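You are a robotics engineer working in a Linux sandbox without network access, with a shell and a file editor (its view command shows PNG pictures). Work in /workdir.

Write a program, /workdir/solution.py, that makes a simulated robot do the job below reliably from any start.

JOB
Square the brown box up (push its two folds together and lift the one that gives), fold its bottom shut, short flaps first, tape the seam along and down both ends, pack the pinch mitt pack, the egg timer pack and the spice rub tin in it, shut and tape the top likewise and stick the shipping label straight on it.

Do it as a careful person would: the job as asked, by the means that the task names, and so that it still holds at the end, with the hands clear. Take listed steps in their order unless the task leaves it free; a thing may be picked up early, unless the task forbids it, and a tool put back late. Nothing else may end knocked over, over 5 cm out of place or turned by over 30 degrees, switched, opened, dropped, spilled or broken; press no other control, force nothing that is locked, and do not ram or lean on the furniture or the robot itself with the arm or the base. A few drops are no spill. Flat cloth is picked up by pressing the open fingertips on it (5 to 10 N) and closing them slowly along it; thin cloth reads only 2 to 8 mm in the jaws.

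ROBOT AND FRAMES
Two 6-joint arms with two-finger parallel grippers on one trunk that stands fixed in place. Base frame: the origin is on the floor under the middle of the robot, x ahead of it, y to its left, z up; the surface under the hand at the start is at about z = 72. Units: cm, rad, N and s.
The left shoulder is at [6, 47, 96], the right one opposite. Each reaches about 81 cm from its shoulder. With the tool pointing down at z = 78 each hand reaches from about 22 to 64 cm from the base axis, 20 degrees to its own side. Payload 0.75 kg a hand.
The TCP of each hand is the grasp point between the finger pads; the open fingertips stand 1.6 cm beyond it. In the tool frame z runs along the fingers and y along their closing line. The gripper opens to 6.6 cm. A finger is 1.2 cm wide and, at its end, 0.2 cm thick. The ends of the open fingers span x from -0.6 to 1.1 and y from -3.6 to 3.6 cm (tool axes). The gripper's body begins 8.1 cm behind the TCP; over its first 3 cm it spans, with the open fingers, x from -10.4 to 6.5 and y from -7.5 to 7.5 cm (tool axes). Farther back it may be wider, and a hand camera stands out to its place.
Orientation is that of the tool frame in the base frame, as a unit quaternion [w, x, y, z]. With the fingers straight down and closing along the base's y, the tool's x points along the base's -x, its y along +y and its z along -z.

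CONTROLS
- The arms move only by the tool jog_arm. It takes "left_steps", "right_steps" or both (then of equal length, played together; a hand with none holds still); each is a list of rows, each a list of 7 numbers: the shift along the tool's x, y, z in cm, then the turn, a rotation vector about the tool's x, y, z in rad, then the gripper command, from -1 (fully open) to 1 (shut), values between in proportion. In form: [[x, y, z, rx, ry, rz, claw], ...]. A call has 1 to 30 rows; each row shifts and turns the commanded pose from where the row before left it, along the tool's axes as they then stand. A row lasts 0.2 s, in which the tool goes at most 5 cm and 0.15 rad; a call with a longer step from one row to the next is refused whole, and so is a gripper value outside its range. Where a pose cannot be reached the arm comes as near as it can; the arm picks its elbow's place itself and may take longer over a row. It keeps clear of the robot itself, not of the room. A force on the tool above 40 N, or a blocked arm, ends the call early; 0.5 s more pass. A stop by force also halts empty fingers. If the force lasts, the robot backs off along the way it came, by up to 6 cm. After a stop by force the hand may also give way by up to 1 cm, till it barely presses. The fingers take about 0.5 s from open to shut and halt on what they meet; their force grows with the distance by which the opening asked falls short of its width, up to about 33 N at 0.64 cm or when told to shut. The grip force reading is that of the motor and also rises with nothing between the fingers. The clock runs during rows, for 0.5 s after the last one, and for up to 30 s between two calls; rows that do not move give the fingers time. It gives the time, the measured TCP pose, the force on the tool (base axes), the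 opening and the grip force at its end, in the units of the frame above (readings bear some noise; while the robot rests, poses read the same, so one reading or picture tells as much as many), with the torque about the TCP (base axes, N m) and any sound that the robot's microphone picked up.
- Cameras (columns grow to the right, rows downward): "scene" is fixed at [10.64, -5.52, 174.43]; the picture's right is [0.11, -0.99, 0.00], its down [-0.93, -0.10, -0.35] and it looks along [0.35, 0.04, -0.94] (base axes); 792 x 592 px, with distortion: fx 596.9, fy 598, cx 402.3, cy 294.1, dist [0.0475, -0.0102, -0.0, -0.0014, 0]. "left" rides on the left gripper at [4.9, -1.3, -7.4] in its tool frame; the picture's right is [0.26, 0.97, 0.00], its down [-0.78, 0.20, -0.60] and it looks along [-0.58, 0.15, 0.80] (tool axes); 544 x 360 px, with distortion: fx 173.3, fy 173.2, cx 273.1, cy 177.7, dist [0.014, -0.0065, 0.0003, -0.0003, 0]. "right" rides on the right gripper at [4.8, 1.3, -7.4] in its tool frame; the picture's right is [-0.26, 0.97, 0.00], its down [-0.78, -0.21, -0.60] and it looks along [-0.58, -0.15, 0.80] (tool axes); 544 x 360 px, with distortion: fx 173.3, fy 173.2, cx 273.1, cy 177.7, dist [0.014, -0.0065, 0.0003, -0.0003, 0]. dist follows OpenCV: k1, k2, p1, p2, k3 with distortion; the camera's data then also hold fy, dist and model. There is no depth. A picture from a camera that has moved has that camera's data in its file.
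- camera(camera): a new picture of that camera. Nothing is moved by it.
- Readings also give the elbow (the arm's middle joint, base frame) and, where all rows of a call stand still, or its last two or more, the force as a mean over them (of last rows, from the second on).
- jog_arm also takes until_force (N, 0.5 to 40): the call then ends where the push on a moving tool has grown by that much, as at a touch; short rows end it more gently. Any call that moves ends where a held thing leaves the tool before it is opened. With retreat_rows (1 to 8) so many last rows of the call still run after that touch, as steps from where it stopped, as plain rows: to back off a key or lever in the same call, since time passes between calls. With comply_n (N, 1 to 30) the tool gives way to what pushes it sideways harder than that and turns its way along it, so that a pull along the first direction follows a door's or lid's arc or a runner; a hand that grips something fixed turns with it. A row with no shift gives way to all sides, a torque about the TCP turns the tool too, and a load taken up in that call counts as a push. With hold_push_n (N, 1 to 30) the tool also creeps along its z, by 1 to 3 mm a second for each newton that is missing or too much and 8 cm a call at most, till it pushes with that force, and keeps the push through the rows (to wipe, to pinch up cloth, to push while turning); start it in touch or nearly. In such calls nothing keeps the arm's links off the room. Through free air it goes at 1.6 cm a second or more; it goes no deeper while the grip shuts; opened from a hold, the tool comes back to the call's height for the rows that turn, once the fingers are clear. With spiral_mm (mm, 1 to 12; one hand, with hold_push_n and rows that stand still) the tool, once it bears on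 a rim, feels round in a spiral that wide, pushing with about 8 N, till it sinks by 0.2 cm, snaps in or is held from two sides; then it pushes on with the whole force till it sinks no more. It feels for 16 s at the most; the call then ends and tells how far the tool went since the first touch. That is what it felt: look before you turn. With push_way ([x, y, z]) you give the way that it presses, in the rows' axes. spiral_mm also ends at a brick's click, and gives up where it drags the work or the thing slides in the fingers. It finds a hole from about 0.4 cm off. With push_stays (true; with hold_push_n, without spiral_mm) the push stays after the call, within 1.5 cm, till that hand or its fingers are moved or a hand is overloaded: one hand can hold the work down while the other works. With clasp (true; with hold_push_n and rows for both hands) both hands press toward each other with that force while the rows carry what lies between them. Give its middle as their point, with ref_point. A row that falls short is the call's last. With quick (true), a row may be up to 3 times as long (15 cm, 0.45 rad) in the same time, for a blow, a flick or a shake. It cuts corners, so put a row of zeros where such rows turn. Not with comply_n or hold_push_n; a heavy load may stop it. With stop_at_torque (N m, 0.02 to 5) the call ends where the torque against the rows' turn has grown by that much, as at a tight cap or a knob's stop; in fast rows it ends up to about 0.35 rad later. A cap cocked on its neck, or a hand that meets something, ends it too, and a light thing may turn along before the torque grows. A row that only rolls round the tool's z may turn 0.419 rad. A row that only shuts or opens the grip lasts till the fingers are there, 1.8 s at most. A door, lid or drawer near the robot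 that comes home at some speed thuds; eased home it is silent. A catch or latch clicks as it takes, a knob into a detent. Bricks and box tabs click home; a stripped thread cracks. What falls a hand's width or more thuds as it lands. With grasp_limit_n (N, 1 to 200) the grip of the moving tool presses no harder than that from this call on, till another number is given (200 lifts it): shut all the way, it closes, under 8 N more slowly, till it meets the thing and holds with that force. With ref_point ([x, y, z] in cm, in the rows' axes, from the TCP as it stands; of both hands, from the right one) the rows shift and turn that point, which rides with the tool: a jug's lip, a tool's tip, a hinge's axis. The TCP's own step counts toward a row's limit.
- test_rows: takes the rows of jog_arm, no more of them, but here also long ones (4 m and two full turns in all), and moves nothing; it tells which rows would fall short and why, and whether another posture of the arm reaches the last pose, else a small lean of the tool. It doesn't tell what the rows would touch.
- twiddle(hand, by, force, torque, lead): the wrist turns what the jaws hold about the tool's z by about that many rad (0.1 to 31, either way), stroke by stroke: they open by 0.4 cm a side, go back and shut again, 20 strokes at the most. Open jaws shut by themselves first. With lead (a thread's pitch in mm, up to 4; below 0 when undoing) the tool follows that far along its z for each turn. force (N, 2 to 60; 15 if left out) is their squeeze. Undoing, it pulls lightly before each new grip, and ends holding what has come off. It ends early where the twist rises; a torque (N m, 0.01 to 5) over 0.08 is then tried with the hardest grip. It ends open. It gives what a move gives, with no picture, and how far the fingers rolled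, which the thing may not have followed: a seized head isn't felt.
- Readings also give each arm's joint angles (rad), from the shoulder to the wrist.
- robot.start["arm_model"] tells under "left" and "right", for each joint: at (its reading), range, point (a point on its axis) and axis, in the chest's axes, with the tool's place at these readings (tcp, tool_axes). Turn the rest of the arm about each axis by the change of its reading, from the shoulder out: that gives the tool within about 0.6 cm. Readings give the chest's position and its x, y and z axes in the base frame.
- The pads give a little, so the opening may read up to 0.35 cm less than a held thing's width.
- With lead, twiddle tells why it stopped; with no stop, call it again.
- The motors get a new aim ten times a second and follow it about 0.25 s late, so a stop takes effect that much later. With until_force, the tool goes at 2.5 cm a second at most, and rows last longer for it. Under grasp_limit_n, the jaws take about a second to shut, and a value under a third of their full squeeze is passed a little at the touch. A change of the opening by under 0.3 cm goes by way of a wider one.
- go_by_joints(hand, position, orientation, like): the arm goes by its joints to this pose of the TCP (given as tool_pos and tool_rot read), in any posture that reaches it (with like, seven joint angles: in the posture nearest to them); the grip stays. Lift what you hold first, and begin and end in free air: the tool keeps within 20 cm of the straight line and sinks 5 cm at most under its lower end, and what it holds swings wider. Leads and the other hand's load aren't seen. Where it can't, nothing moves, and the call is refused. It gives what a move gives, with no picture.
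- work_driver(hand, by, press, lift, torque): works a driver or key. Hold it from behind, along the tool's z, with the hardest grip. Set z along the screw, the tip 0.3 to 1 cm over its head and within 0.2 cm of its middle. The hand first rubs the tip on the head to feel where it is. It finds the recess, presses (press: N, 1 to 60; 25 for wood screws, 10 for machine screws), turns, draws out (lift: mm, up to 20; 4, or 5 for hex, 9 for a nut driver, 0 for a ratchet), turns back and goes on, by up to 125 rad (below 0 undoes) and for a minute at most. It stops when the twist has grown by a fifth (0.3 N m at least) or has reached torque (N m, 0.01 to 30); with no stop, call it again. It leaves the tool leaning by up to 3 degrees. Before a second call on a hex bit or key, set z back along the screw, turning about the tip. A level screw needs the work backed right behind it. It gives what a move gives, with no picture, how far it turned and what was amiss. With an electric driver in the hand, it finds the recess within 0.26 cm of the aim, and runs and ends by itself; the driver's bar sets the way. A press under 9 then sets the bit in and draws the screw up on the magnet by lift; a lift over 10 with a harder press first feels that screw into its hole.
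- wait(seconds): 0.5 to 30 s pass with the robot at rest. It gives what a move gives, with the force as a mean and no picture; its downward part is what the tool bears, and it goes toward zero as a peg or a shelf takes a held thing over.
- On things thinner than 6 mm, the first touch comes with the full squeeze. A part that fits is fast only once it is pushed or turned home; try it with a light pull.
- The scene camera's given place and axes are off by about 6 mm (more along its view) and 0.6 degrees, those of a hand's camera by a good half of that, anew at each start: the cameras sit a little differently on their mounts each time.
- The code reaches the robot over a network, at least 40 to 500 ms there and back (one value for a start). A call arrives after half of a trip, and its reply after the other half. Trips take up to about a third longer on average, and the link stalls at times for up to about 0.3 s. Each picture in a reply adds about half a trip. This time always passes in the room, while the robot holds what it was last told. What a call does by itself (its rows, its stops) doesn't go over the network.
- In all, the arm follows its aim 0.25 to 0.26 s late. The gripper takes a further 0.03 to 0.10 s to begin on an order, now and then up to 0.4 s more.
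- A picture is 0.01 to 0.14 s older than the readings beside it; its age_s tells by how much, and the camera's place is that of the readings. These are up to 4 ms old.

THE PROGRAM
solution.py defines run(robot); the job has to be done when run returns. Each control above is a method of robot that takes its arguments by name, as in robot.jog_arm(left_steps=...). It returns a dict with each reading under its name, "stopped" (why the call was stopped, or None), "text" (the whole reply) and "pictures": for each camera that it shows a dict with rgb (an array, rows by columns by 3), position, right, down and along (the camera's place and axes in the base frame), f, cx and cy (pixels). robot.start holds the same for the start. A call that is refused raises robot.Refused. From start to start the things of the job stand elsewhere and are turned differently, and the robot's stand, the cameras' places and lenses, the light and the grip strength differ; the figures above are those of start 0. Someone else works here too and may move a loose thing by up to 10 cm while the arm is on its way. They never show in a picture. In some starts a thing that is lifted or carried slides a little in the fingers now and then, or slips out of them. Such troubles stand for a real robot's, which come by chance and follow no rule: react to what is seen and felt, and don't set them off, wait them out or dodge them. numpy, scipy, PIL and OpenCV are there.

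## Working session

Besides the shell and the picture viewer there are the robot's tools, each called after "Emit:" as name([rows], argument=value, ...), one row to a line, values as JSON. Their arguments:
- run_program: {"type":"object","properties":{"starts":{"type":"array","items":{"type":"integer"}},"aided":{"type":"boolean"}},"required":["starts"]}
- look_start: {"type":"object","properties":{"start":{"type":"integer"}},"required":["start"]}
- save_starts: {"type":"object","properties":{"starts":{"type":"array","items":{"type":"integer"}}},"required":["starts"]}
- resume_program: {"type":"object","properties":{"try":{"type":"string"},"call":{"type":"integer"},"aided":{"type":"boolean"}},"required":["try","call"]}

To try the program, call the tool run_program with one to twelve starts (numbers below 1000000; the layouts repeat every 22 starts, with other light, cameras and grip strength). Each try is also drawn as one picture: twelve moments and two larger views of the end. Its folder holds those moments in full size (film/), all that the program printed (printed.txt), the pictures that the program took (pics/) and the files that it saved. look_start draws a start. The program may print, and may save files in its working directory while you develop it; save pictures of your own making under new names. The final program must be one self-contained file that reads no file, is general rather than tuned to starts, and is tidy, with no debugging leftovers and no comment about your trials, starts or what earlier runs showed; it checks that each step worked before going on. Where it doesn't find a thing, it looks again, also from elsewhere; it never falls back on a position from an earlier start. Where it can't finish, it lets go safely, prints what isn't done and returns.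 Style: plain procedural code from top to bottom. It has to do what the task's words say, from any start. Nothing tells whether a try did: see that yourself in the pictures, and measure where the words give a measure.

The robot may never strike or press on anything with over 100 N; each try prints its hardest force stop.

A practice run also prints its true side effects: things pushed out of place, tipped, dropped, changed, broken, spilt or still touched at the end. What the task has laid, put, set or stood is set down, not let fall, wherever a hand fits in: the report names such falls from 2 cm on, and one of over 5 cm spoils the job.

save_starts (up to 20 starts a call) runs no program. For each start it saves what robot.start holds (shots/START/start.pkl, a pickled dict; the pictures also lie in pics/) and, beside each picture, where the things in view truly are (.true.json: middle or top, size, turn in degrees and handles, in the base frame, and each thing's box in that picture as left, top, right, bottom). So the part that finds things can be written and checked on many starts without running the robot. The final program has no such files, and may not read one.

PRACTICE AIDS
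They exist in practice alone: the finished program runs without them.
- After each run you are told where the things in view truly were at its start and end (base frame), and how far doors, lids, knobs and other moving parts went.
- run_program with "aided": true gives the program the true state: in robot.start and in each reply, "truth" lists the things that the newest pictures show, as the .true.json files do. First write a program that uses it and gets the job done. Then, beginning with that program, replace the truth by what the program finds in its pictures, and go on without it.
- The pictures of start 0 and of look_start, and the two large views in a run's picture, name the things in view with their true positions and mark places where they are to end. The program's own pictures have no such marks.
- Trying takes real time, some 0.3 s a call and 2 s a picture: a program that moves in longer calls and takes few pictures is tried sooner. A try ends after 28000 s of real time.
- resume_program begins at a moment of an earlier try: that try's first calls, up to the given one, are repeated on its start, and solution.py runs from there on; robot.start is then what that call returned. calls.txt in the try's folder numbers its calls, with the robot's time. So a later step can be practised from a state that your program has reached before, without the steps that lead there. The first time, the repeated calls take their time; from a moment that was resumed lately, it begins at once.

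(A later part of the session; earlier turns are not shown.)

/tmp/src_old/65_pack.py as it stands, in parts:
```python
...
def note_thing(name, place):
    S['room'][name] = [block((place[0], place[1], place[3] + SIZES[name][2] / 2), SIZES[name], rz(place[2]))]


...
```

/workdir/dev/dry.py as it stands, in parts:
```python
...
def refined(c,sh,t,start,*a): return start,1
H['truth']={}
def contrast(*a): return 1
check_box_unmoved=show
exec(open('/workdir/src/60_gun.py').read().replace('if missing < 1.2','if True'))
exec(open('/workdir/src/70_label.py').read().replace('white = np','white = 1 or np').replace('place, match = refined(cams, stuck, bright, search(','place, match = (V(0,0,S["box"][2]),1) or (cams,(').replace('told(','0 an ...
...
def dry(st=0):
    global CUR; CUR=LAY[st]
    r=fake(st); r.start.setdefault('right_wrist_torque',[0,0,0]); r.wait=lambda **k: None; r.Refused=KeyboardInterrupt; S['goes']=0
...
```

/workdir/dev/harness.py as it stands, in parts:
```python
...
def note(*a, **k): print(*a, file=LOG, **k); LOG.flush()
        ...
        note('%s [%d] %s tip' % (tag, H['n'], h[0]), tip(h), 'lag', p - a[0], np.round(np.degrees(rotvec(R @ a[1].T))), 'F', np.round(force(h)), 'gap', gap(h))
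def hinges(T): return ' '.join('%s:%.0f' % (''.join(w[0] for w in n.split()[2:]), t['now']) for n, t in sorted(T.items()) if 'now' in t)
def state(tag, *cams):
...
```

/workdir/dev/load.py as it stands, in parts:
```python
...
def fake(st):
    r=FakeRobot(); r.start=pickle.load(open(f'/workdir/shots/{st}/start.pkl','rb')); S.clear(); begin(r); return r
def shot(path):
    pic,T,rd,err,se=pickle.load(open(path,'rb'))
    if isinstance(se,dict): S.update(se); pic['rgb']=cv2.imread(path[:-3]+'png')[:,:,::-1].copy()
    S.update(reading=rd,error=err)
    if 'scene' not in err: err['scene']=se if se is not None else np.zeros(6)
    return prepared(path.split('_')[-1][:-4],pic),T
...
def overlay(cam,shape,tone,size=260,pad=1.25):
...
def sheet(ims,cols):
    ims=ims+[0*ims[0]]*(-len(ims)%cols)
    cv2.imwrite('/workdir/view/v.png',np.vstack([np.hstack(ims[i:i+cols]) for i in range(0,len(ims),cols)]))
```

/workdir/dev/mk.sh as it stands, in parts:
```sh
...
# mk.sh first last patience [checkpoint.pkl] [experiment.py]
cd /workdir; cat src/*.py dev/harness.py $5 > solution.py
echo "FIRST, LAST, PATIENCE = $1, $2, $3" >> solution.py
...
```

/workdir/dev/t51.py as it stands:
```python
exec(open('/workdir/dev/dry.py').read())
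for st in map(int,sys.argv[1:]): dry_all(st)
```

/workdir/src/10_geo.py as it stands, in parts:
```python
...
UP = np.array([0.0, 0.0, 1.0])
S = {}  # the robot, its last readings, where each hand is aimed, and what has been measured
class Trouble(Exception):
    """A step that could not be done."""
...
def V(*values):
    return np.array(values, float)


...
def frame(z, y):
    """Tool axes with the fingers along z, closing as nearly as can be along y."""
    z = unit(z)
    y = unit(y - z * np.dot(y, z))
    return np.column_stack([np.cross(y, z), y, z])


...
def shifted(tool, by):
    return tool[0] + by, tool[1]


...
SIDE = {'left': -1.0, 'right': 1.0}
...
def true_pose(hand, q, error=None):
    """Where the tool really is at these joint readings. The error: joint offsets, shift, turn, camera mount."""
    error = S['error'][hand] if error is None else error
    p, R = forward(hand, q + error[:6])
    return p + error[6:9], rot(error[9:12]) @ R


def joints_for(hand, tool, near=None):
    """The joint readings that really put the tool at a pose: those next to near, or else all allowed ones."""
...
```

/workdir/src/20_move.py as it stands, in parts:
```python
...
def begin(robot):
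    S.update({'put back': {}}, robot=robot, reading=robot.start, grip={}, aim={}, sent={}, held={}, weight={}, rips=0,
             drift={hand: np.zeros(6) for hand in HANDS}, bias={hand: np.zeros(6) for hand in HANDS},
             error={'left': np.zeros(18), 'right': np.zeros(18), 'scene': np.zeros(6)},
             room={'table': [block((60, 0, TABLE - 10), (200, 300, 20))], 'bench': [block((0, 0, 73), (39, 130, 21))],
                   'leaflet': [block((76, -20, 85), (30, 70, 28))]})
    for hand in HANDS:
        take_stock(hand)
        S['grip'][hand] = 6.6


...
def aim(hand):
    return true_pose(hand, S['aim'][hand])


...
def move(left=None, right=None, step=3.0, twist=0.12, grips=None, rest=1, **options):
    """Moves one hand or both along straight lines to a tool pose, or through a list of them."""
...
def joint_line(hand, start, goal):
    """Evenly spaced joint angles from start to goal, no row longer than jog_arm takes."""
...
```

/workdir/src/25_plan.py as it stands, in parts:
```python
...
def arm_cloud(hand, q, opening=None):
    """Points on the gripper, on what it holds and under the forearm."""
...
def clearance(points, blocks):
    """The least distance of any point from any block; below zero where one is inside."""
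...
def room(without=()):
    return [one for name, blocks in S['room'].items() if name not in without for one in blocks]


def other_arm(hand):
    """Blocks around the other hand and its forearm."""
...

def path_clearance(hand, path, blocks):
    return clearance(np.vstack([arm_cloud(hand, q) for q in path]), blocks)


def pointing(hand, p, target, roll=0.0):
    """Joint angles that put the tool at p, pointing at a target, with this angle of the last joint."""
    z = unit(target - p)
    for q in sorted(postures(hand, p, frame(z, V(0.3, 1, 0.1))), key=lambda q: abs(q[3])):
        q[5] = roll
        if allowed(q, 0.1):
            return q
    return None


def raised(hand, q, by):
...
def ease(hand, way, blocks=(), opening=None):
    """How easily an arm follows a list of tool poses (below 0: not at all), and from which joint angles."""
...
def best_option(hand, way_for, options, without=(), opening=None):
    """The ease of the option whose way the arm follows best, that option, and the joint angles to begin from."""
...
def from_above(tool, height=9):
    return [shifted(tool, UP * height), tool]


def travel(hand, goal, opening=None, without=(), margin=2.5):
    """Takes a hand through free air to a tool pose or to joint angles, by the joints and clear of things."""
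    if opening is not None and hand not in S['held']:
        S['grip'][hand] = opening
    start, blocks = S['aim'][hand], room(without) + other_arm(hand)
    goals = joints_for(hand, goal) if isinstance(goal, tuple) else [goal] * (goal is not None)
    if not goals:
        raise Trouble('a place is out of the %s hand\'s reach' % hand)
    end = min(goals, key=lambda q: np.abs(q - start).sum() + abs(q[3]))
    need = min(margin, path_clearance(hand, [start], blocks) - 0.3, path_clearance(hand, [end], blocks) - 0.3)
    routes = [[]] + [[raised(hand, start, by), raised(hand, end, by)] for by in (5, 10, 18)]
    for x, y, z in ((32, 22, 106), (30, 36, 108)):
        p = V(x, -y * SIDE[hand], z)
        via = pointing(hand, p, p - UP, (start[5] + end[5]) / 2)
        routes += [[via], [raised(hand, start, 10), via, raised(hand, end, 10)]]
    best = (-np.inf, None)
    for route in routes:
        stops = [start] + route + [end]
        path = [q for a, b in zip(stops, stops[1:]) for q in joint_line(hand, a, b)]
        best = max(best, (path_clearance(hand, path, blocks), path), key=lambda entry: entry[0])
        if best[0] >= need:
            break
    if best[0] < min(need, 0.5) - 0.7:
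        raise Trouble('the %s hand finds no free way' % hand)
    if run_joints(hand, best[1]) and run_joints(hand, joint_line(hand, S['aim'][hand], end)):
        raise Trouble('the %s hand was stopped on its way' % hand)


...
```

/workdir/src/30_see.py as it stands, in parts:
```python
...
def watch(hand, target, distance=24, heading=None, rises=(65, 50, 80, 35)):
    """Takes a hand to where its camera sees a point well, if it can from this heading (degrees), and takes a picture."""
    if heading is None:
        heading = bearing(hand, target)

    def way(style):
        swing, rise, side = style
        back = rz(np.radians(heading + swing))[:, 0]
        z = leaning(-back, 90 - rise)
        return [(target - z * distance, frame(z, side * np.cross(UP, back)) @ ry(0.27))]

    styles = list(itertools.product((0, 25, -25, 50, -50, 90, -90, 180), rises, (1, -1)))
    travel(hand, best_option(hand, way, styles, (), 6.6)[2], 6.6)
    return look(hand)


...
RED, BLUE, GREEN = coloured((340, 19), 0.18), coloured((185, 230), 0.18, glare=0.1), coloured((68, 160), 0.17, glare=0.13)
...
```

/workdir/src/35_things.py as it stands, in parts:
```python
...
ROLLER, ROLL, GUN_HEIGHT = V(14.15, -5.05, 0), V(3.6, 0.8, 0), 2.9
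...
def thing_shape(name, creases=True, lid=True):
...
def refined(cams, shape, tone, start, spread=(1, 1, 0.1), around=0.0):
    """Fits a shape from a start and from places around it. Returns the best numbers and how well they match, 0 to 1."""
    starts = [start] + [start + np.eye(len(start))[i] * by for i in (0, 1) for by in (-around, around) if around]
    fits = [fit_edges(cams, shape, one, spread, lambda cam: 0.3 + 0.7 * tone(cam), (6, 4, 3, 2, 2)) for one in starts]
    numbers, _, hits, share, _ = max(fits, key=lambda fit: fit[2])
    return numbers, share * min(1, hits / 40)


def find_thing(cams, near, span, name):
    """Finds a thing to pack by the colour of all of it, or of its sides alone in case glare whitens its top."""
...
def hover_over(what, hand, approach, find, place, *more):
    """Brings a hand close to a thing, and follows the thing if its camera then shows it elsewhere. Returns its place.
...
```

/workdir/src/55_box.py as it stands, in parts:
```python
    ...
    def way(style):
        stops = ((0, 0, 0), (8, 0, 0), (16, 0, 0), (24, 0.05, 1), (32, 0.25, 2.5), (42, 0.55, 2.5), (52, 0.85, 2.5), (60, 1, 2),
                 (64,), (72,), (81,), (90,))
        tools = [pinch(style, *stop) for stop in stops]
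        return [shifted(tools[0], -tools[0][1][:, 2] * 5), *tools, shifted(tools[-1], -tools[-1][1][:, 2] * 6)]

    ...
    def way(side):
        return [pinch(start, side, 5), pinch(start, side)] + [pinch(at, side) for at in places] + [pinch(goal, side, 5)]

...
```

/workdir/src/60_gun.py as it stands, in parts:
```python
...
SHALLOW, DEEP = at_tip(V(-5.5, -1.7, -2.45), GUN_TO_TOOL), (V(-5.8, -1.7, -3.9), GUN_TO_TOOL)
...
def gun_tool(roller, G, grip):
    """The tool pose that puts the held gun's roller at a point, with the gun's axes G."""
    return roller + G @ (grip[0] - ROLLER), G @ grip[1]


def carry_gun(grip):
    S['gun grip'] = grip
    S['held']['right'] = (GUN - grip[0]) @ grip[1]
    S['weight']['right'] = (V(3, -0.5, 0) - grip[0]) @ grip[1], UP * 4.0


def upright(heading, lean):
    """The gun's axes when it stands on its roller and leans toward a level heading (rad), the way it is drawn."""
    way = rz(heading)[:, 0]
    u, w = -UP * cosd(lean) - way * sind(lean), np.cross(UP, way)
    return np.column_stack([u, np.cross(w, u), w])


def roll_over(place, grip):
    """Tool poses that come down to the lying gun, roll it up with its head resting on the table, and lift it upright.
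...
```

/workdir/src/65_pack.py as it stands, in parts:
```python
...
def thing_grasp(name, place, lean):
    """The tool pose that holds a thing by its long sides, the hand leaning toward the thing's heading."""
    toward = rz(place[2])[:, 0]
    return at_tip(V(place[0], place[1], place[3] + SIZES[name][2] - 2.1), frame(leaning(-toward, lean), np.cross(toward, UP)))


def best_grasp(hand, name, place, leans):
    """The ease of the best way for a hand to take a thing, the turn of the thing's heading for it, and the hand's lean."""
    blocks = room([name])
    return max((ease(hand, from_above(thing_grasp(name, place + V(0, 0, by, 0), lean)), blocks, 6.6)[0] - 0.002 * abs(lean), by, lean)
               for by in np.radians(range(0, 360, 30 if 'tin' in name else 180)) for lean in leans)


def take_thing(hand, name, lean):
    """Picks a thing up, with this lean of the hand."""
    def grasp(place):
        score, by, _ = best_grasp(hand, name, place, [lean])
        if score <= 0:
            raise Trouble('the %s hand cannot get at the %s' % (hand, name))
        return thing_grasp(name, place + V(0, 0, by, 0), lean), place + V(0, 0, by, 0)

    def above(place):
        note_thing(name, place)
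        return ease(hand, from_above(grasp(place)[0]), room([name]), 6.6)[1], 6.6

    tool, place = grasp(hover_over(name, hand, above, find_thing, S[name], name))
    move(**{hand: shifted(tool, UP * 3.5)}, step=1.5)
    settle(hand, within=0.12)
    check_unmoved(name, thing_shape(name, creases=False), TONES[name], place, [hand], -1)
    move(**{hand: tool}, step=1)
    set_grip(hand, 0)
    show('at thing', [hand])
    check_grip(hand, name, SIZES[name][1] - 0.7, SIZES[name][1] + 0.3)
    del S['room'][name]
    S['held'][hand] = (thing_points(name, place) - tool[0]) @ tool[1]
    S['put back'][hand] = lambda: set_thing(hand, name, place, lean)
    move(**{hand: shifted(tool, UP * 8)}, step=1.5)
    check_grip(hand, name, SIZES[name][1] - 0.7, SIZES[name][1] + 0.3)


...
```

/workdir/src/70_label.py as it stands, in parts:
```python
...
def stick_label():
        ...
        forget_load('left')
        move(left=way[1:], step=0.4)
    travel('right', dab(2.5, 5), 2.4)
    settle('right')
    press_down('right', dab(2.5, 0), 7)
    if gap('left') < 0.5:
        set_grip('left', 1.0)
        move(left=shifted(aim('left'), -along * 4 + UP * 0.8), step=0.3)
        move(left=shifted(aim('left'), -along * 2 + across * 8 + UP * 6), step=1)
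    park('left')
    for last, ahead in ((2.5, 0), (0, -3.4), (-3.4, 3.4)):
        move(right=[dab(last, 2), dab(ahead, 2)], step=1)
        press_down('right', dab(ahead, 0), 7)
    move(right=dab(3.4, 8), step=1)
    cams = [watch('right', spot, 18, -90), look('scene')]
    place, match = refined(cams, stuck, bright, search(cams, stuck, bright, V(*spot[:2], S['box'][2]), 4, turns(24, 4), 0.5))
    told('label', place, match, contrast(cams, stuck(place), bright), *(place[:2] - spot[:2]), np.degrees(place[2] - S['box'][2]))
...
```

```bash
cd /workdir && dev/L 084 42 6 6 130 | grep -E "unmoved|TROUBLE|^\[-1|missing|stretch far|rip|slip|saw.*box|press" | grep -vE "^ call.*rip, rip, rip" | head -60; echo; dev/L 084 36 6 6 130 | grep -E "unmoved|TROUBLE|^\[-1|missing|stretch far|rip|slip|saw.*box" | head -14
```

```text
 unmoved tape gun 0.68 0.66 [1.2 0 0 ]
 gun slip [-0.08 -0.28 0.32] [0.33 -5.37 -0.55] 0.59 ERR [-0.02 0.16 -0.1 ]
[-15.7 1 17 ] [314] roller a -15.68 z 1.28 y 0.09 F [2 0 1] T 0.21 1.43 [0 0]
 unmoved box 0.04 0.49 [0 2.4 0.1]
TROUBLE 320 Trouble the box has been moved [('tape_seam', 2088), ('draw_tape', 2043), ('check_box_unmoved', 1128), ('check_unmoved
 saw [338] box [40.46 -14.85 7.07] [3 81 80 49 54] ERR [-0.24 -0.1 2.16] [0.78 0.63] lw:88
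 unmoved tape gun 0.68 0.8 [0 1.2 0.1]
 gun slip [-0.72 -0.47 0.27] [1.79 -4.32 -0.33] 0.63 ERR [-0.18 -0.03 -0.37]
[-15.7 1 17 ] [370] roller a -15.66 z 0.91 y 0.18 F [2 1 2] T 0.19 1.45 [0 0]
 unmoved box 0.51 0.51 [0 0 0]
 press left 0.6 [-3 10 25]
[-15.7 -4.8 17 ] [381] roller a -15.58 z -4.83 y 0.03 F [2 1 0] T 0.20 1.44 [0 0]
[-13.6 -4.8 17 6.2] [382] roller a -13.58 z -5.02 y 0.24 F [30 9 -9] T -1.27 1.44 [0 0]
 missing -1.4
 call 383 ['heard: rip']
[-13.6 -0.8 17 6.2 2 ] [383] roller a -13.13 z -1.11 y 0.39 F [16 4 -12] T -0.87 1.47 [0 0]
[-11.5 1.91 17 0.5 ] [384] roller a -11.11 z 1.41 y 0.23 F [22 9 -7] T 0.19 1.44 [0 0]
 stretch far end 1
 call 385 ['heard: rip']
[-11.5 1.2 17 0.5 -10 ] [385] roller a -11.18 z 1.35 y 0.28 F [6 2 13] T -0.10 1.44 [0 0]
 call 386 ['heard: rip, rip']
 press left 0.42 [-3 5 25]
 call 391 ['heard: rip']
 call 394 ['heard: rip']
 missing -0.7
 call 395 ['heard: rip']
 saw [412] box [40.44 -15.13 8.42] [3 90 89 88 88] ERR [-0.01 -0.28 0.16] [0.71 0.66] lw:88
TROUBLE 412 Trouble the tape has not stuck all the way [('tape_seam', 2095)]
 saw [423] box [40.26 -15.05 8.28] [3 89 83 86 85] ERR [-0.19 -0.2 0.02] [0.71 0.73] lw:88
 unmoved tape gun 0.9 0.9 [0 0 0]
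 gun slip [-0.6 -0.35 0.38] [-1.18 -0.42 -0.88] 0.58 ERR [-0.22 0.17 -0.28]
[-15.7 1 17 ] [457] roller a -15.71 z 0.98 y 0.13 F [2 1 0] T 0.21 1.39 [0 0]
 unmoved box 0.71 0.71 [0 0 0]
 press left 0.65 [-0 -3 27]
[-15.7 -4.8 17 ] [467] roller a -15.67 z -4.83 y 0.04 F [0 1 2] T 0.19 1.39 [0 0]
[-13.6 -4.8 17 6.2] [468] roller a -13.43 z -5.29 y -0.29 F [28 8 -10] T -1.02 1.41 [0 0]
 missing -0.0
 call 469 ['heard: rip']
[-13.6 -0.8 17 6.2 2 ] [469] roller a -13.19 z -1.09 y 0.25 F [8 1 -13] T -0.87 1.41 [0 0]
[-11.5 1.89 17 0.5 ] [470] roller a -11.27 z 1.60 y 0.17 F [20 9 -6] T 0.16 1.39 [0 0]
 stretch far end 1
 call 471 ['heard: rip']
[-11.5 1.2 17 0.5 -10 ] [471] roller a -11.28 z 1.52 y 0.19 F [10 3 14] T -0.17 1.39 [0 0]
 call 472 ['heard: rip, rip']
 press left 0.43 [1 0 26]
 call 477 ['heard: rip']
 call 480 ['heard: rip']
 missing -0.8
 call 481 ['heard: rip']
 saw [498] box [40.39 -16.06 8.28] [3 83 83 86 86] ERR [-0.26 -0.16 0.25] [0.68 0.64] lw:88
TROUBLE 498 Trouble the tape has not stuck all the way [('tape_seam', 2095)]

 unmoved tape gun 0.81 0.81 [0 0 0]
 gun slip [-0.17 0.29 0.48] [2.24 1.21 -0.04] 0.71 ERR [-0.03 -0.06 -1.21]
[-15.7 1 17 ] [238] roller a -15.40 z 1.17 y -0.14 F [3 2 -0] T 0.18 1.31 [0 0]
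 unmoved box 0.5 0.58 [0 -1.2 0 ]
[-15.7 -4.8 17 ] [247] roller a -15.49 z -4.45 y -0.15 F [2 0 1] T 0.20 1.3 [0 0]
[-13.6 -4.8 17 6.2] [249] roller a -13.53 z -5.29 y -0.29 F [27 7 -10] T -1.04 1.34 [0 0]
 missing -0.2
 call 250 ['heard: rip']
[-13.6 -0.8 17 6.2 2 ] [250] roller a -13.34 z -1.08 y 0.21 F [8 0 -13] T -0.97 1.34 [0 0]
[-11.5 1.88 17 0.5 ] [251] roller a -11.14 z 1.42 y 0.22 F [19 8 -5] T 0.21 1.3 [0 0]
 stretch far end 1
 call 252 ['heard: rip']
[-11.5 1.2 17 0.5 -10 ] [252] roller a -11.31 z 1.36 y 0.30 F [-3 -1 11] T -0.12 1.3 [0 0]
 call 253 ['heard: rip, rip']
```

View /workdir/runs/084_start42/film.png

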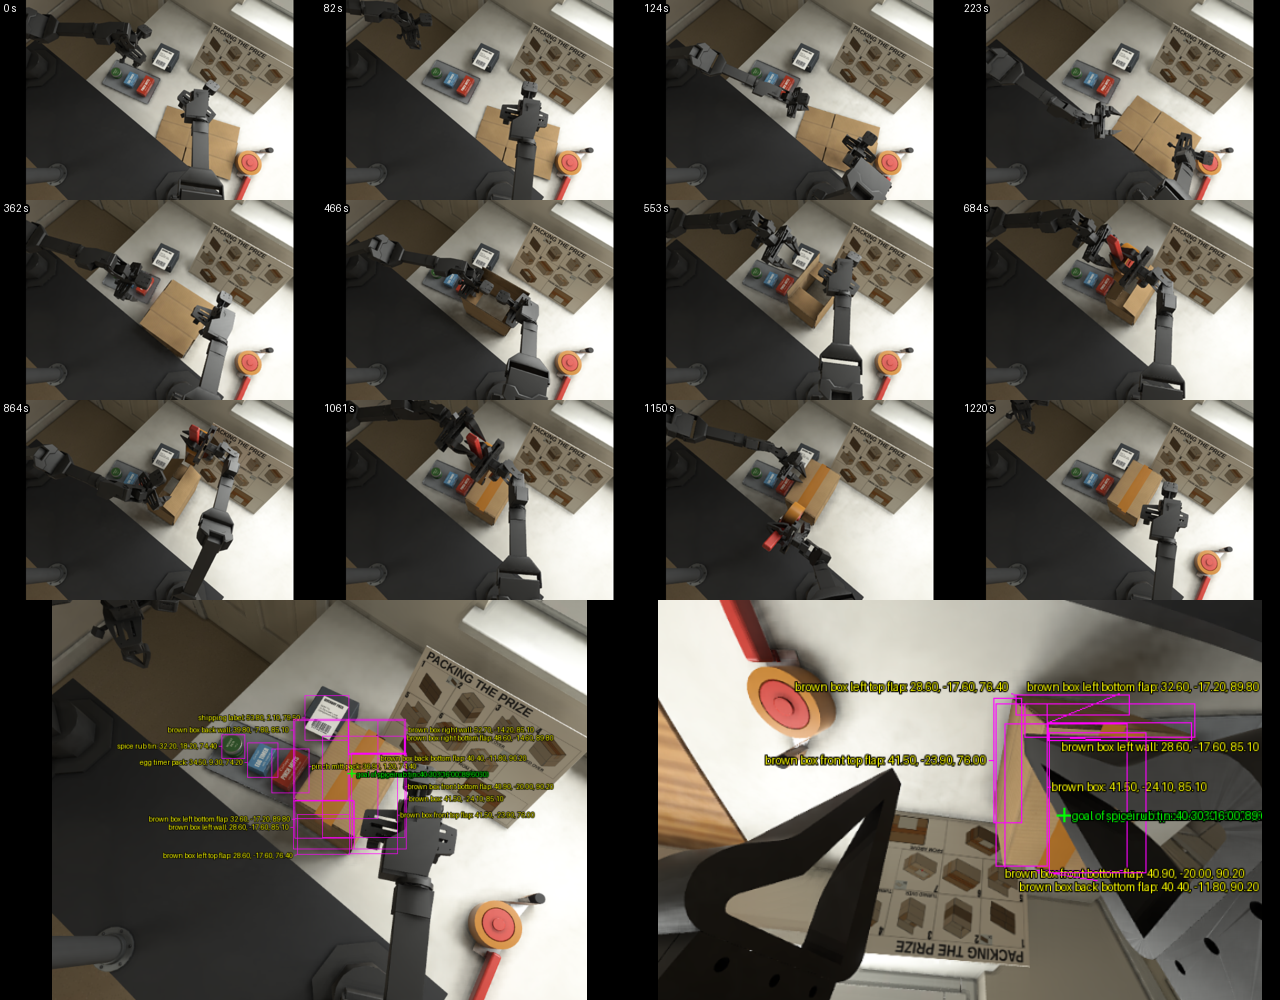

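```bash
cd /workdir && dev/L 084 42 5 6 150 | grep -E "saw|^#|place|TROUBLE|unmoved" | head -14 | cut -c1-150; python3 - <<'E'
import pickle,glob
for f in sorted(glob.glob('/workdir/runs/084_start42/0[23]*.pkl')):
    n=int(f.split('/')[-1][:4])
    if 275<n<340:
        T=pickle.load(open(f,'rb'))[1]; b=T.get('brown box')
        print(n,f.split('_')[-1][0],b and (b['centre'],b['yaw']),end=' | ')
E
```

```text
 place 0.98 [39.5 -17 ] 3.0
 unmoved box 0.7 0.7 [0 0 0]
 saw [251] box [40.34 -17.21 2.34] [2 78 81 2 -0] ERR [-0.16 -0.06 0.23] [0.73 0.23] lw:88
 unmoved box 0.69 0.69 [0 0 0]
# folded [271] t598 lw:88 | ([40.7, -25.2, 85.1], 2.0, 90)
 saw [278] box [40.39 -17.19 2.04] [3 84 83 49 53] ERR [-0.26 -0.14 2.4 ] [0.75 0.54 0.59 0.38] lw:88
 place 0.98 [39.5 -17 ] 3.0
 saw [280] gun [33.74 -64.61 8.34] ERR [-0.66 -0.01 1.34] [0.98 0.99] 
 saw [283] gun [33.85 -64.56 8 ] ERR [-0.55 0.04 1 ] [0.76 0.8 ] 
 unmoved tape gun 0.68 0.66 [1.2 0 0 ]
# before handover [297] t689 lw:88 | ([41.4, -22.9, 85.1], 7.0, 90)
 unmoved box 0.04 0.49 [0 2.4 0.1]
TROUBLE 320 Trouble the box has been moved [('tape_seam', 2088), ('draw_tape', 2043), ('check_box_unmoved', 1128), ('check_unmoved', 1032)]
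 saw [332] gun [34.02 -64.87 6.95] ERR [-0.68 0.03 0.95] [0.96 0.99] 
277 r ([40.6, -25.2, 85.1], 2.0) | 278 s ([40.6, -25.2, 85.1], 2.0) | 280 r ([40.6, -25.2, 85.1], 2.0) | 283 r ([40.6, -25.2, 85.1], 2.0) | 286 r ([40.6, -25.2, 85.1], 2.0) | 297 l ([41.4, -22.9, 85.1], 7.0) | 311 l ([41.4, -22.9, 85.1], 7.0) | 313 l ([41.4, -22.9, 85.1], 7.0) | 318 l ([41.4, -22.9, 85.1], 7.0) | 319 r ([41.4, -22.9, 85.1], 7.0) | 320 s ([41.4, -22.9, 85.1], 7.0) | 332 r ([41.4, -22.9, 85.1], 7.0) | 335 l ([41.4, -22.9, 85.1], 7.0) | 337 r ([41.4, -22.9, 85.1], 7.0) | 338 s ([41.4, -22.9, 85.1], 7.0) | 
```

```bash
cd /workdir && sed -n '287,297p' runs/084_start42/calls.txt | tr '\n' ';'; cat > dev/t65.py <<'E'
exec(open('/workdir/dev/dry.py').read())
dry(20); _b=None
begin(fake(20)); 
pic,T,rd,err,se=pickle.load(open('/workdir/runs/084_start42/0286_right.pkl','rb')); S.update(se); S['reading']=rd
place=S['gun']; way=roll_over(place,SHALLOW)[0][1:]
def rj(h,path):
    for q in path[::2]:
        p,R=true_pose(h,q); pts=arm_cloud(h,q); G=R@SHALLOW[1].T
        print(q, 'tcp',p,'low',pts[pts[:,2].argmin()],'box %.1f'%clearance(pts,S['room']['box']))
    S['aim'][h]=path[-1]
run_joints=rj
move(right=way[0]); del S['room']['gun']; move(right=way[1:-2]); carry_gun(SHALLOW); move(right=way[-2:])
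print(S['room']['box'], aim('left')[0])
travel('right', gun_tool(V(36,-10,99), upright(np.pi,10), SHALLOW))
G=upright(np.pi,10); roller=V(36,-10,99)
grasp = roller + G @ (V(-12.1, -1.7, 0) - ROLLER), frame(G[:, 2], -G[:, 1])
print('left'); travel('left', shifted(grasp, -G[:, 2] * 8), 5.0)
E
python3 dev/t65.py
```

```text
287 662.7 s jog_arm;288 664.1 s jog_arm;289 665.4 s jog_arm;290 667.3 s jog_arm;291 673.8 s jog_arm;292 679.2 s jog_arm;293 683.7 s jog_arm;294 685.1 s jog_arm;295 686.5 s jog_arm;296 689.2 s jog_arm;297 689.6 s camera;[(array([ 40.39, -17.19,  83.91]), array([[ 1.  , -0.04,  0.  ],
       [ 0.04,  1.  ,  0.  ],
       [ 0.  ,  0.  ,  1.  ]]), array([12.81,  8.39, 11.91]))] [ 37.38  -6.19 108.33]
[-1.02  0.07  2.1   1.37  1.84  0.54] tcp [ 35.34 -59.07 108.12] low [ 38.85 -59.71  87.51] box 32.3
[-0.82  0.06  2.07  1.42  1.74  0.61] tcp [ 39.31 -54.58 108.64] low [ 42.33 -55.41  87.95] box 28.2
[-0.63  0.05  2.03  1.46  1.64  0.68] tcp [ 42.49 -49.18 109.41] low [ 45.2  -50.08  88.69] box 23.2
[-0.43  0.04  2.    1.51  1.54  0.74] tcp [ 44.66 -43.01 110.44] low [ 47.14 -43.82  89.69] box 17.6
[-0.24  0.03  1.96  1.55  1.44  0.81] tcp [ 45.65 -36.29 111.71] low [ 47.91 -36.79  90.92] box 11.0
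[-0.05  0.02  1.93  1.6   1.34  0.87] tcp [ 45.32 -29.25 113.2 ] low [ 47.26 -29.27  92.37] box 3.6
[0.15 0.01 1.89 1.64 1.24 0.94] tcp [ 43.58 -22.18 114.88] low [ 45.64 -21.67  94.02] box -1.8
[0.34 0.   1.86 1.69 1.14 1.  ] tcp [ 40.43 -15.38 116.72] low [ 41.75 -14.1   95.83] box 0.0
[ 0.53 -0.01  1.82  1.74  1.03  1.07] tcp [ 35.93  -9.15 118.69] low [36.21 -7.1  97.82] box 2.0
left
[0.94 0.46 0.98 0.43 0.98 2.62] tcp [ 36.12  -6.32 109.84] low [ 38.69  -6.83 108.39] box 12.7
[0.9  0.38 1.09 0.75 0.92 2.29] tcp [ 34.27  -6.16 113.75] low [ 36.62   9.36 111.35] box 16.8
[0.85 0.29 1.2  1.07 0.86 1.97] tcp [ 33.57  -5.23 118.4 ] low [ 32.89   9.48 112.46] box 21.8
[0.81 0.21 1.31 1.39 0.79 1.64] tcp [ 34.07  -3.34 123.18] low [ 33.79   9.57 113.93] box 25.8
```

```bash
cd /workdir && grep -n "without\|path_clearance" src/*.py | cut -c1-140; python3 - <<'E'
p='src/25_plan.py'; s=open(p).read()
a=s.index('def travel'); 
s=s[:a]+'''def travel(hand, goal, opening=None, margin=2.5):
    """Takes a hand through free air to a tool pose or to joint angles, by the joints and clear of things.

    If the other hand has only been taking a picture, it gets out of the way first.
    """
    watcher, S['watcher'] = S['watcher'], None
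    if watcher not in (None, hand):
        park(watcher)
    if opening is not None and hand not in S['held']:
        S['grip'][hand] = opening
    start, obstacles = S['aim'][hand], [*S['room'].values(), other_arm(hand)]
    goals = joints_for(hand, goal) if isinstance(goal, tuple) else [goal] * (goal is not None)
    if not goals:
        raise Trouble('a place is out of the %s hand\\'s reach' % hand)
    end = min(goals, key=lambda q: np.abs(q - start).sum() + abs(q[3]))

    def gaps(path):
        cloud = np.vstack([arm_cloud(hand, q) for q in path])
        return V(*[clearance(cloud, blocks) for blocks in obstacles])

    need = np.minimum(margin, gaps([start, end]) - 0.3)
    routes = [[]] + [[raised(hand, start, by), raised(hand, end, by)] for by in (5, 10, 18)]
    for x, y, z in ((32, 22, 106), (30, 36, 108), (34, 20, 120)):
        p = V(x, -y * SIDE[hand], z)
        via = pointing(hand, p, p - UP, (start[5] + end[5]) / 2)
        routes += [[via], [raised(hand, start, 10), via, raised(hand, end, 10)]]
    best = (-np.inf, None)
    for route in routes:
        stops = [start] + route + [end]
        path = [q for a, b in zip(stops, stops[1:]) for q in joint_line(hand, a, b)]
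        best = max(best, ((gaps(path) - need).min(), path), key=lambda entry: entry[0])
        if best[0] >= 0:
            break
    tight(hand, best[0], dict(zip([*S['room'], 'arm'], zip(gaps([end]), gaps(best[1])))))
    if (gaps(best[1]) < np.minimum(need, 0.5) - 0.7).any():
        raise Trouble('the %s hand finds no free way' % hand)
    if run_joints(hand, best[1]) and run_joints(hand, joint_line(hand, S['aim'][hand], end)):
        raise Trouble('the %s hand was stopped on its way' % hand)


def park(hand):
    p = V(30, -34 * SIDE[hand], 104)
    travel(hand, pointing(hand, p, p - UP))
'''
a=s.index('def path_clearance'); b=s.index('def pointing'); s=s[:a]+s[b:]
open(p,'w').write(s)
p='src/20_move.py'; s=open(p).read()
s=s.replace("weight={}, rips=0,","weight={}, rips=0, watcher=None,")
open(p,'w').write(s)
p='src/30_see.py'; s=open(p).read()
s=s.replace('''    travel(hand, best_option(hand, way, styles, (), 6.6)[2], 6.6)
''','''    travel(hand, best_option(hand, way, styles, (), 6.6)[2], 6.6)
    S['watcher'] = hand
''')
open(p,'w').write(s)
p='dev/harness.py'; s=open(p).read()
s=s.replace("def hinges(T)","def tight(hand, slack, G):\n    x = {k: V(*v).round(1).tolist() for k, v in G.items() if min(v) < 0.8}\n    if x or slack < -0.5: note('   tight', hand, round(slack, 1), x, traceback.extract_stack()[-3].name)\ndef hinges(T)")
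open(p,'w').write(s)
p='dev/dry.py'; s=open(p).read()
s=s.replace("H['truth']={}","H['truth']={}\ndef tight(hand, slack, G):\n    x = {k: V(*v).round(1).tolist() for k, v in G.items() if min(v) < 0.8}\n    if x or slack < -0.5: SC.append('T(%s %.1f %s %s)'%(hand[0], slack, x, traceback.extract_stack()[-3].name))",1)
open(p,'w').write(s)

p='src/65_pack.py'; s=open(p).read()
a=s.index('def take_thing'); b=s.index("    move(**{hand: shifted(tool, UP * 3.5)}")
s=s[:a]+'''def take_thing(hand, name, lean):
    """Picks a thing up, with this lean of the hand."""
    by = V(0, 0, 0, 0)

    def above(place):
        note_thing(name, place)
        score, by[2], _ = best_grasp(hand, name, place, [lean])
        if score <= 0:
            raise Trouble('the %s hand cannot get at the %s' % (hand, name))
        return ease(hand, from_above(thing_grasp(name, place + by, lean)), room([name]), 6.6)[1], 6.6

    place = hover_over(name, hand, above, find_thing, S[name], name) + by
    tool = thing_grasp(name, place, lean)
'''+s[b:]
open(p,'w').write(s)
E
sed -i 's/cut -c1-250/cut -c1-420/' dev/dryall; dev/dryall
```

```text
src/25_plan.py:37:def room(without=()):
src/25_plan.py:38:    return [one for name, blocks in S['room'].items() if name not in without for one in blocks]
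src/25_plan.py:54:def path_clearance(hand, path, blocks):
src/25_plan.py:94:def best_option(hand, way_for, options, without=(), opening=None):
src/25_plan.py:96:    best, blocks = (0, None, None), room(without)
src/25_plan.py:123:def travel(hand, goal, opening=None, without=(), margin=2.5):
src/25_plan.py:127:    start, blocks = S['aim'][hand], room(without) + other_arm(hand)
src/25_plan.py:132:    need = min(margin, path_clearance(hand, [start], blocks) - 0.3, path_clearance(hand, [end], blocks) - 0.3)
src/25_plan.py:142:        best = max(best, (path_clearance(hand, path, blocks), path), key=lambda entry: entry[0])
Traceback (most recent call last):
  File "/workdir/dev/t51.py", line 2, in <module>
    for st in map(int,sys.argv[1:]): dry_all(st)
                                     ~~~~~~~^^^^
  File "<string>", line 47, in dry_all
  File "<string>", line 88, in stick_label
  File "/workdir/src/25_plan.py", line 161, in park
    travel(hand, pointing(hand, p, p - UP))
    ~~~~~~^^^^^^^^^^^^^^^^^^^^^^^^^^^^^^^^^
  File "/workdir/src/25_plan.py", line 148, in travel
    path = [q for a, b in zip(stops, stops[1:]) for q in joint_line(hand, a, b)]
                                                         ~~~~~~~~~~^^^^^^^^^^^^
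  File "/workdir/src/20_move.py", line 183, in joint_line
    fine = [forward(hand, start + (goal - start) * k / 12) for k in range(13)]
                                   ~~~~~^~~~~~~
TypeError: unsupported operand type(s) for -: 'NoneType' and 'float'
Traceback (most recent call last):
  File "/workdir/dev/t51.py", line 2, in <module>
    for st in map(int,sys.argv[1:]): dry_all(st)
                                     ~~~~~~~^^^^
  File "<string>", line 47, in dry_all
  File "<string>", line 88, in stick_label
  File "/workdir/src/25_plan.py", line 161, in park
    travel(hand, pointing(hand, p, p - UP))
    ~~~~~~^^^^^^^^^^^^^^^^^^^^^^^^^^^^^^^^^
  File "/workdir/src/25_plan.py", line 148, in travel
    path = [q for a, b in zip(stops, stops[1:]) for q in joint_line(hand, a, b)]
                                                         ~~~~~~~~~~^^^^^^^^^^^^
  File "/workdir/src/20_move.py", line 183, in joint_line
    fine = [forward(hand, start + (goal - start) * k / 12) for k in range(13)]
                                   ~~~~~^~~~~~~
TypeError: unsupported operand type(s) for -: 'NoneType' and 'float'
```

```bash
cd /workdir && python3 - <<'E'
p='src/25_plan.py'; s=open(p).read()
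s=s.replace("((32, 22, 106), (30, 36, 108), (34, 20, 120))","((32, 22, 106), (30, 36, 108), (32, 28, 116))")
s=s.replace("        routes += [[via], [raised(hand, start, 10), via, raised(hand, end, 10)]]","        if via is not None:\n            routes += [[via], [raised(hand, start, 10), via, raised(hand, end, 10)]]")
open(p,'w').write(s)
E
dev/dryall
```

```text
0 6s 2:B-0.0>0.8(40,-10,-90) | 17:T(l -2.8 {'arm': [41.5, -0.3]} park) !! the left hand finds no free way @ [('stick_label', 88), ('park', 162)]
1 7s 3:P1.0(38,-10,-88) | 17:T(l -2.8 {'arm': [41.5, -0.3]} park) !! the left hand finds no free way @ [('stick_label', 88), ('park', 162)]
2 7s 3:P1.0(38,-13,-88) | 17:T(l -2.8 {'arm': [41.5, -0.3]} park) !! the left hand finds no free way @ [('stick_label', 88), ('park', 162)]
3 8s 2:B0.7>1.0(42,-10,-78) | 17:T(l -2.8 {'arm': [41.5, -0.3]} park) !! the left hand finds no free way @ [('stick_label', 88), ('park', 162)]
4 8s 2:B0.6>1.0(36,-9,-90) | 17:T(l -2.8 {'arm': [41.5, -0.3]} park) !! the left hand finds no free way @ [('stick_label', 88), ('park', 162)]
5 8s 2:B0.4>1.0(38,-8,-90) | 17:T(l -2.8 {'arm': [41.5, -0.3]} park) !! the left hand finds no free way @ [('stick_label', 88), ('park', 162)]
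6 7s 3:P1.0(38,-10,-88) | 17:T(l -2.8 {'arm': [41.5, -0.3]} park) !! the left hand finds no free way @ [('stick_label', 88), ('park', 162)]
7 8s 2:B-0.7>0.7(34,-7,-90) r0.5 | 17:T(l -2.8 {'arm': [41.5, -0.3]} park) !! the left hand finds no free way @ [('stick_label', 88), ('park', 162)]
8 7s 2:B0.8>1.0(42,-10,-96) | 17:T(l -2.8 {'arm': [41.5, -0.3]} park) !! the left hand finds no free way @ [('stick_label', 88), ('park', 162)]
9 11s 2:B0.7>1.0(38,-17,-90) | 17:T(l -2.8 {'arm': [41.5, -0.3]} park) !! the left hand finds no free way @ [('stick_label', 88), ('park', 162)]
10 7s 2:B-0.1>0.9(38,-14,-84) | 17:T(l -2.8 {'arm': [41.5, -0.3]} park) !! the left hand finds no free way @ [('stick_label', 88), ('park', 162)]
11 7s 3:P1.0(38,-10,-88) | 17:T(l -2.8 {'arm': [41.5, -0.3]} park) !! the left hand finds no free way @ [('stick_label', 88), ('park', 162)]
12 8s 2:B0.2>1.0(44,-8,-84) | 17:T(l -2.8 {'arm': [41.5, -0.3]} park) !! the left hand finds no free way @ [('stick_label', 88), ('park', 162)]
13 8s 2:B-0.3>1.0(44,-12,-96) R0.3 | 17:T(l -2.8 {'arm': [41.5, -0.3]} park) !! the left hand finds no free way @ [('stick_label', 88), ('park', 162)]
14 9s 2:B-2.2>1.0(40,-18,-78) | 11:R0.4 | 17:T(l -2.8 {'arm': [41.5, -0.3]} park) !! the left hand finds no free way @ [('stick_label', 88), ('park', 162)]
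15 9s 2:B-0.1>1.0(40,-17,-84) R0.4 | 17:T(l -2.8 {'arm': [41.5, -0.3]} park) !! the left hand finds no free way @ [('stick_label', 88), ('park', 162)]
16 8s 3:P1.0(38,-15,-88) | 17:T(l -2.8 {'arm': [41.5, -0.3]} park) !! the left hand finds no free way @ [('stick_label', 88), ('park', 162)]
17 7s 2:B-0.2>0.9(38,-14,-90) R0.5 | 17:T(l -2.8 {'arm': [41.5, -0.3]} park) !! the left hand finds no free way @ [('stick_label', 88), ('park', 162)]
18 7s 2:r0.0 R0.4 | 17:T(l -2.8 {'arm': [41.5, -0.3]} park) !! the left hand finds no free way @ [('stick_label', 88), ('park', 162)]
19 7s 3:P1.0(38,-14,-88) | 17:T(l -2.8 {'arm': [41.5, -0.3]} park) !! the left hand finds no free way @ [('stick_label', 88), ('park', 162)]
20 16s 2:B-0.8>0.6(34,-21,-90) l0.3 B-3.1>0.7(34,-21,-90) l0.5 | 3:P0.7(35,-20,-82) r0.5 | 8:P0.7(37,-20,6) l0.4 R0.2 | 11:R0.3 R0.3 | 13:P0.6(35,-20,-82) r0.5 | 17:T(l -2.2 {'arm': [44.1, 0.3]} park)
21 7s 2:B-1.5>0.9(38,-18,-90) | 17:T(l -2.8 {'arm': [41.5, -0.3]} park) !! the left hand finds no free way @ [('stick_label', 88), ('park', 162)]
```

```bash
cd /workdir && sed -i "s/-along \* 2 + across \* 8 + UP \* 6), step=1)/-along * 2 + across * 16 + UP * 8), step=1.5)/" src/70_label.py && python3 dev/t51.py 0 20 21 | cut -c1-330; cat > dev/t66.py <<'E'
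exec(open('/workdir/dev/load.py').read())
fake(0); ims=[]
def told(n,p,*s): print('    ',(p[:2]-c[:2]),V(*s))
for f in ('114/0376','111/0351','111/0361','111/0339','111/0343','114/0364','114/0368','114/0407','114/0409','40/0369'):
    cam,T=shot(f'/workdir/runs/084_start{f}_right.pkl'); n='spice rub tin'; c=V(*T[n]['centre']); print(f)
    p=V(c[0],c[1],0,72)
    r=find_thing([cam],p+V(.3,.3,0,0),12,n)
    p,m=refined([cam],thing_shape(n),GREEN,p,(1,1,.1,.1),0.8); print('   true start',p[:2]-c[:2],round(m,2))
    ims.append(overlay(cam,thing_shape(n)(p),GREEN,240,1.6))
sheet(ims,5)
E
python3 dev/t66.py
```

```text
0 7s 2:B-0.0>0.8(40,-10,-90) | 3:P1.0(38,-11,-88) | 5:P1.0(39.5,-14,3) | 6:P1.0(39.5,-14,3) | 7:P1.3(40,-14,0) | 8:P1.2(37,-14,0) | 9:P1.2(38,-24,0) | 11:R0.5 | 12:R0.6 | 13:P1.0(38,-15,-88) | 14:P0.9(40.5,-14,3) | 15:P0.9(40.5,-14,3) | 17:T(l -2.8 {'arm': [41.5, -0.3]} park) !! the left hand finds no free way @ [('stick_label',
20 15s 2:B-0.8>0.6(34,-21,-90) l0.3 B-3.1>0.7(34,-21,-90) l0.5 | 3:P0.7(35,-20,-82) | 5:P1.0(39.5,-17,3) | 6:P1.0(39.5,-17,3) r0.5 | 7:P1.0(40,-17,0) | 8:P0.7(37,-20,6) l0.4 | 9:P1.2(38,-32,0) | 10:R0.5 R0.2 | 11:R0.3 R0.3 | 13:P0.6(35,-20,-82) | 14:P0.8(40.5,-17,3) | 15:P0.8(40.5,-17,3) r0.5 | 17:T(l -2.2 {'arm': [44.1, 0.3]} p
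21 7s 2:B-1.5>0.9(38,-18,-90) | 3:P0.9(38,-17,-88) | 5:P1.0(39.5,-14,3) | 6:P1.0(39.5,-14,3) | 7:P1.3(40,-14,0) | 8:P1.2(37,-14,0) | 9:P1.2(38,-30,0) | 11:R0.5 | 12:R0.6 | 13:P1.0(36.5,-17,-88) | 14:P0.9(40.5,-14,3) | 15:P0.9(40.5,-14,3) | 17:T(l -2.8 {'arm': [41.5, -0.3]} park) !! the left hand finds no free way @ [('stick_labe
114/0376
     [ 0.41 -0.07] [0.32 0.36]
     [4.47 3.08] [0.14 0.16]
   true start [ 0.38 -0.05] 0.32
111/0351
     [-0.3  -0.09] [0.45 0.48]
     [1.67 3.15] [0.16 0.37]
   true start [-0.28 -0.06] 0.45
111/0361
     [-0.18  0.07] [0.53 0.56]
     [1.25 2.31] [0.2  0.36]
   true start [-0.08  0.28] 0.48
111/0339
     [-0.37 -0.4 ] [0.72 0.52]
     [ 1.   -2.08] [0.07 0.52]
   true start [-0.36 -0.36] 0.74
111/0343
     [-0.4  -0.35] [0.71 0.57]
     [ 2.37 -4.69] [0.1  0.47]
   true start [-0.41 -0.37] 0.74
114/0364
     [ 0.32 -0.09] [0.58 0.54]
     [ 1.71 -1.62] [0.13 0.6 ]
   true start [ 0.3  -0.09] 0.6
114/0368
     [ 0.45 -0.34] [0.74 0.83]
     [ 5.92 -5.46] [0.23 0.73]
   true start [ 0.48 -0.42] 0.78
114/0407
     [ 0.46 -0.12] [0.63 0.45]
     [ 1.81 -0.6 ] [ 0.17 -0.08]
   true start [ 0.41 -0.12] 0.62
114/0409
     [ 0.35 -0.06] [0.57 0.31]
     [ 0.35 -0.07] [0.57 0.61]
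   true start [ 0.32 -0.04] 0.57
40/0369
     [-0.11 -0.36] [0.77 0.74]
     [ 0.49 -0.94] [ 0.2  -0.07]
   true start [-0.1  -0.38] 0.73
```

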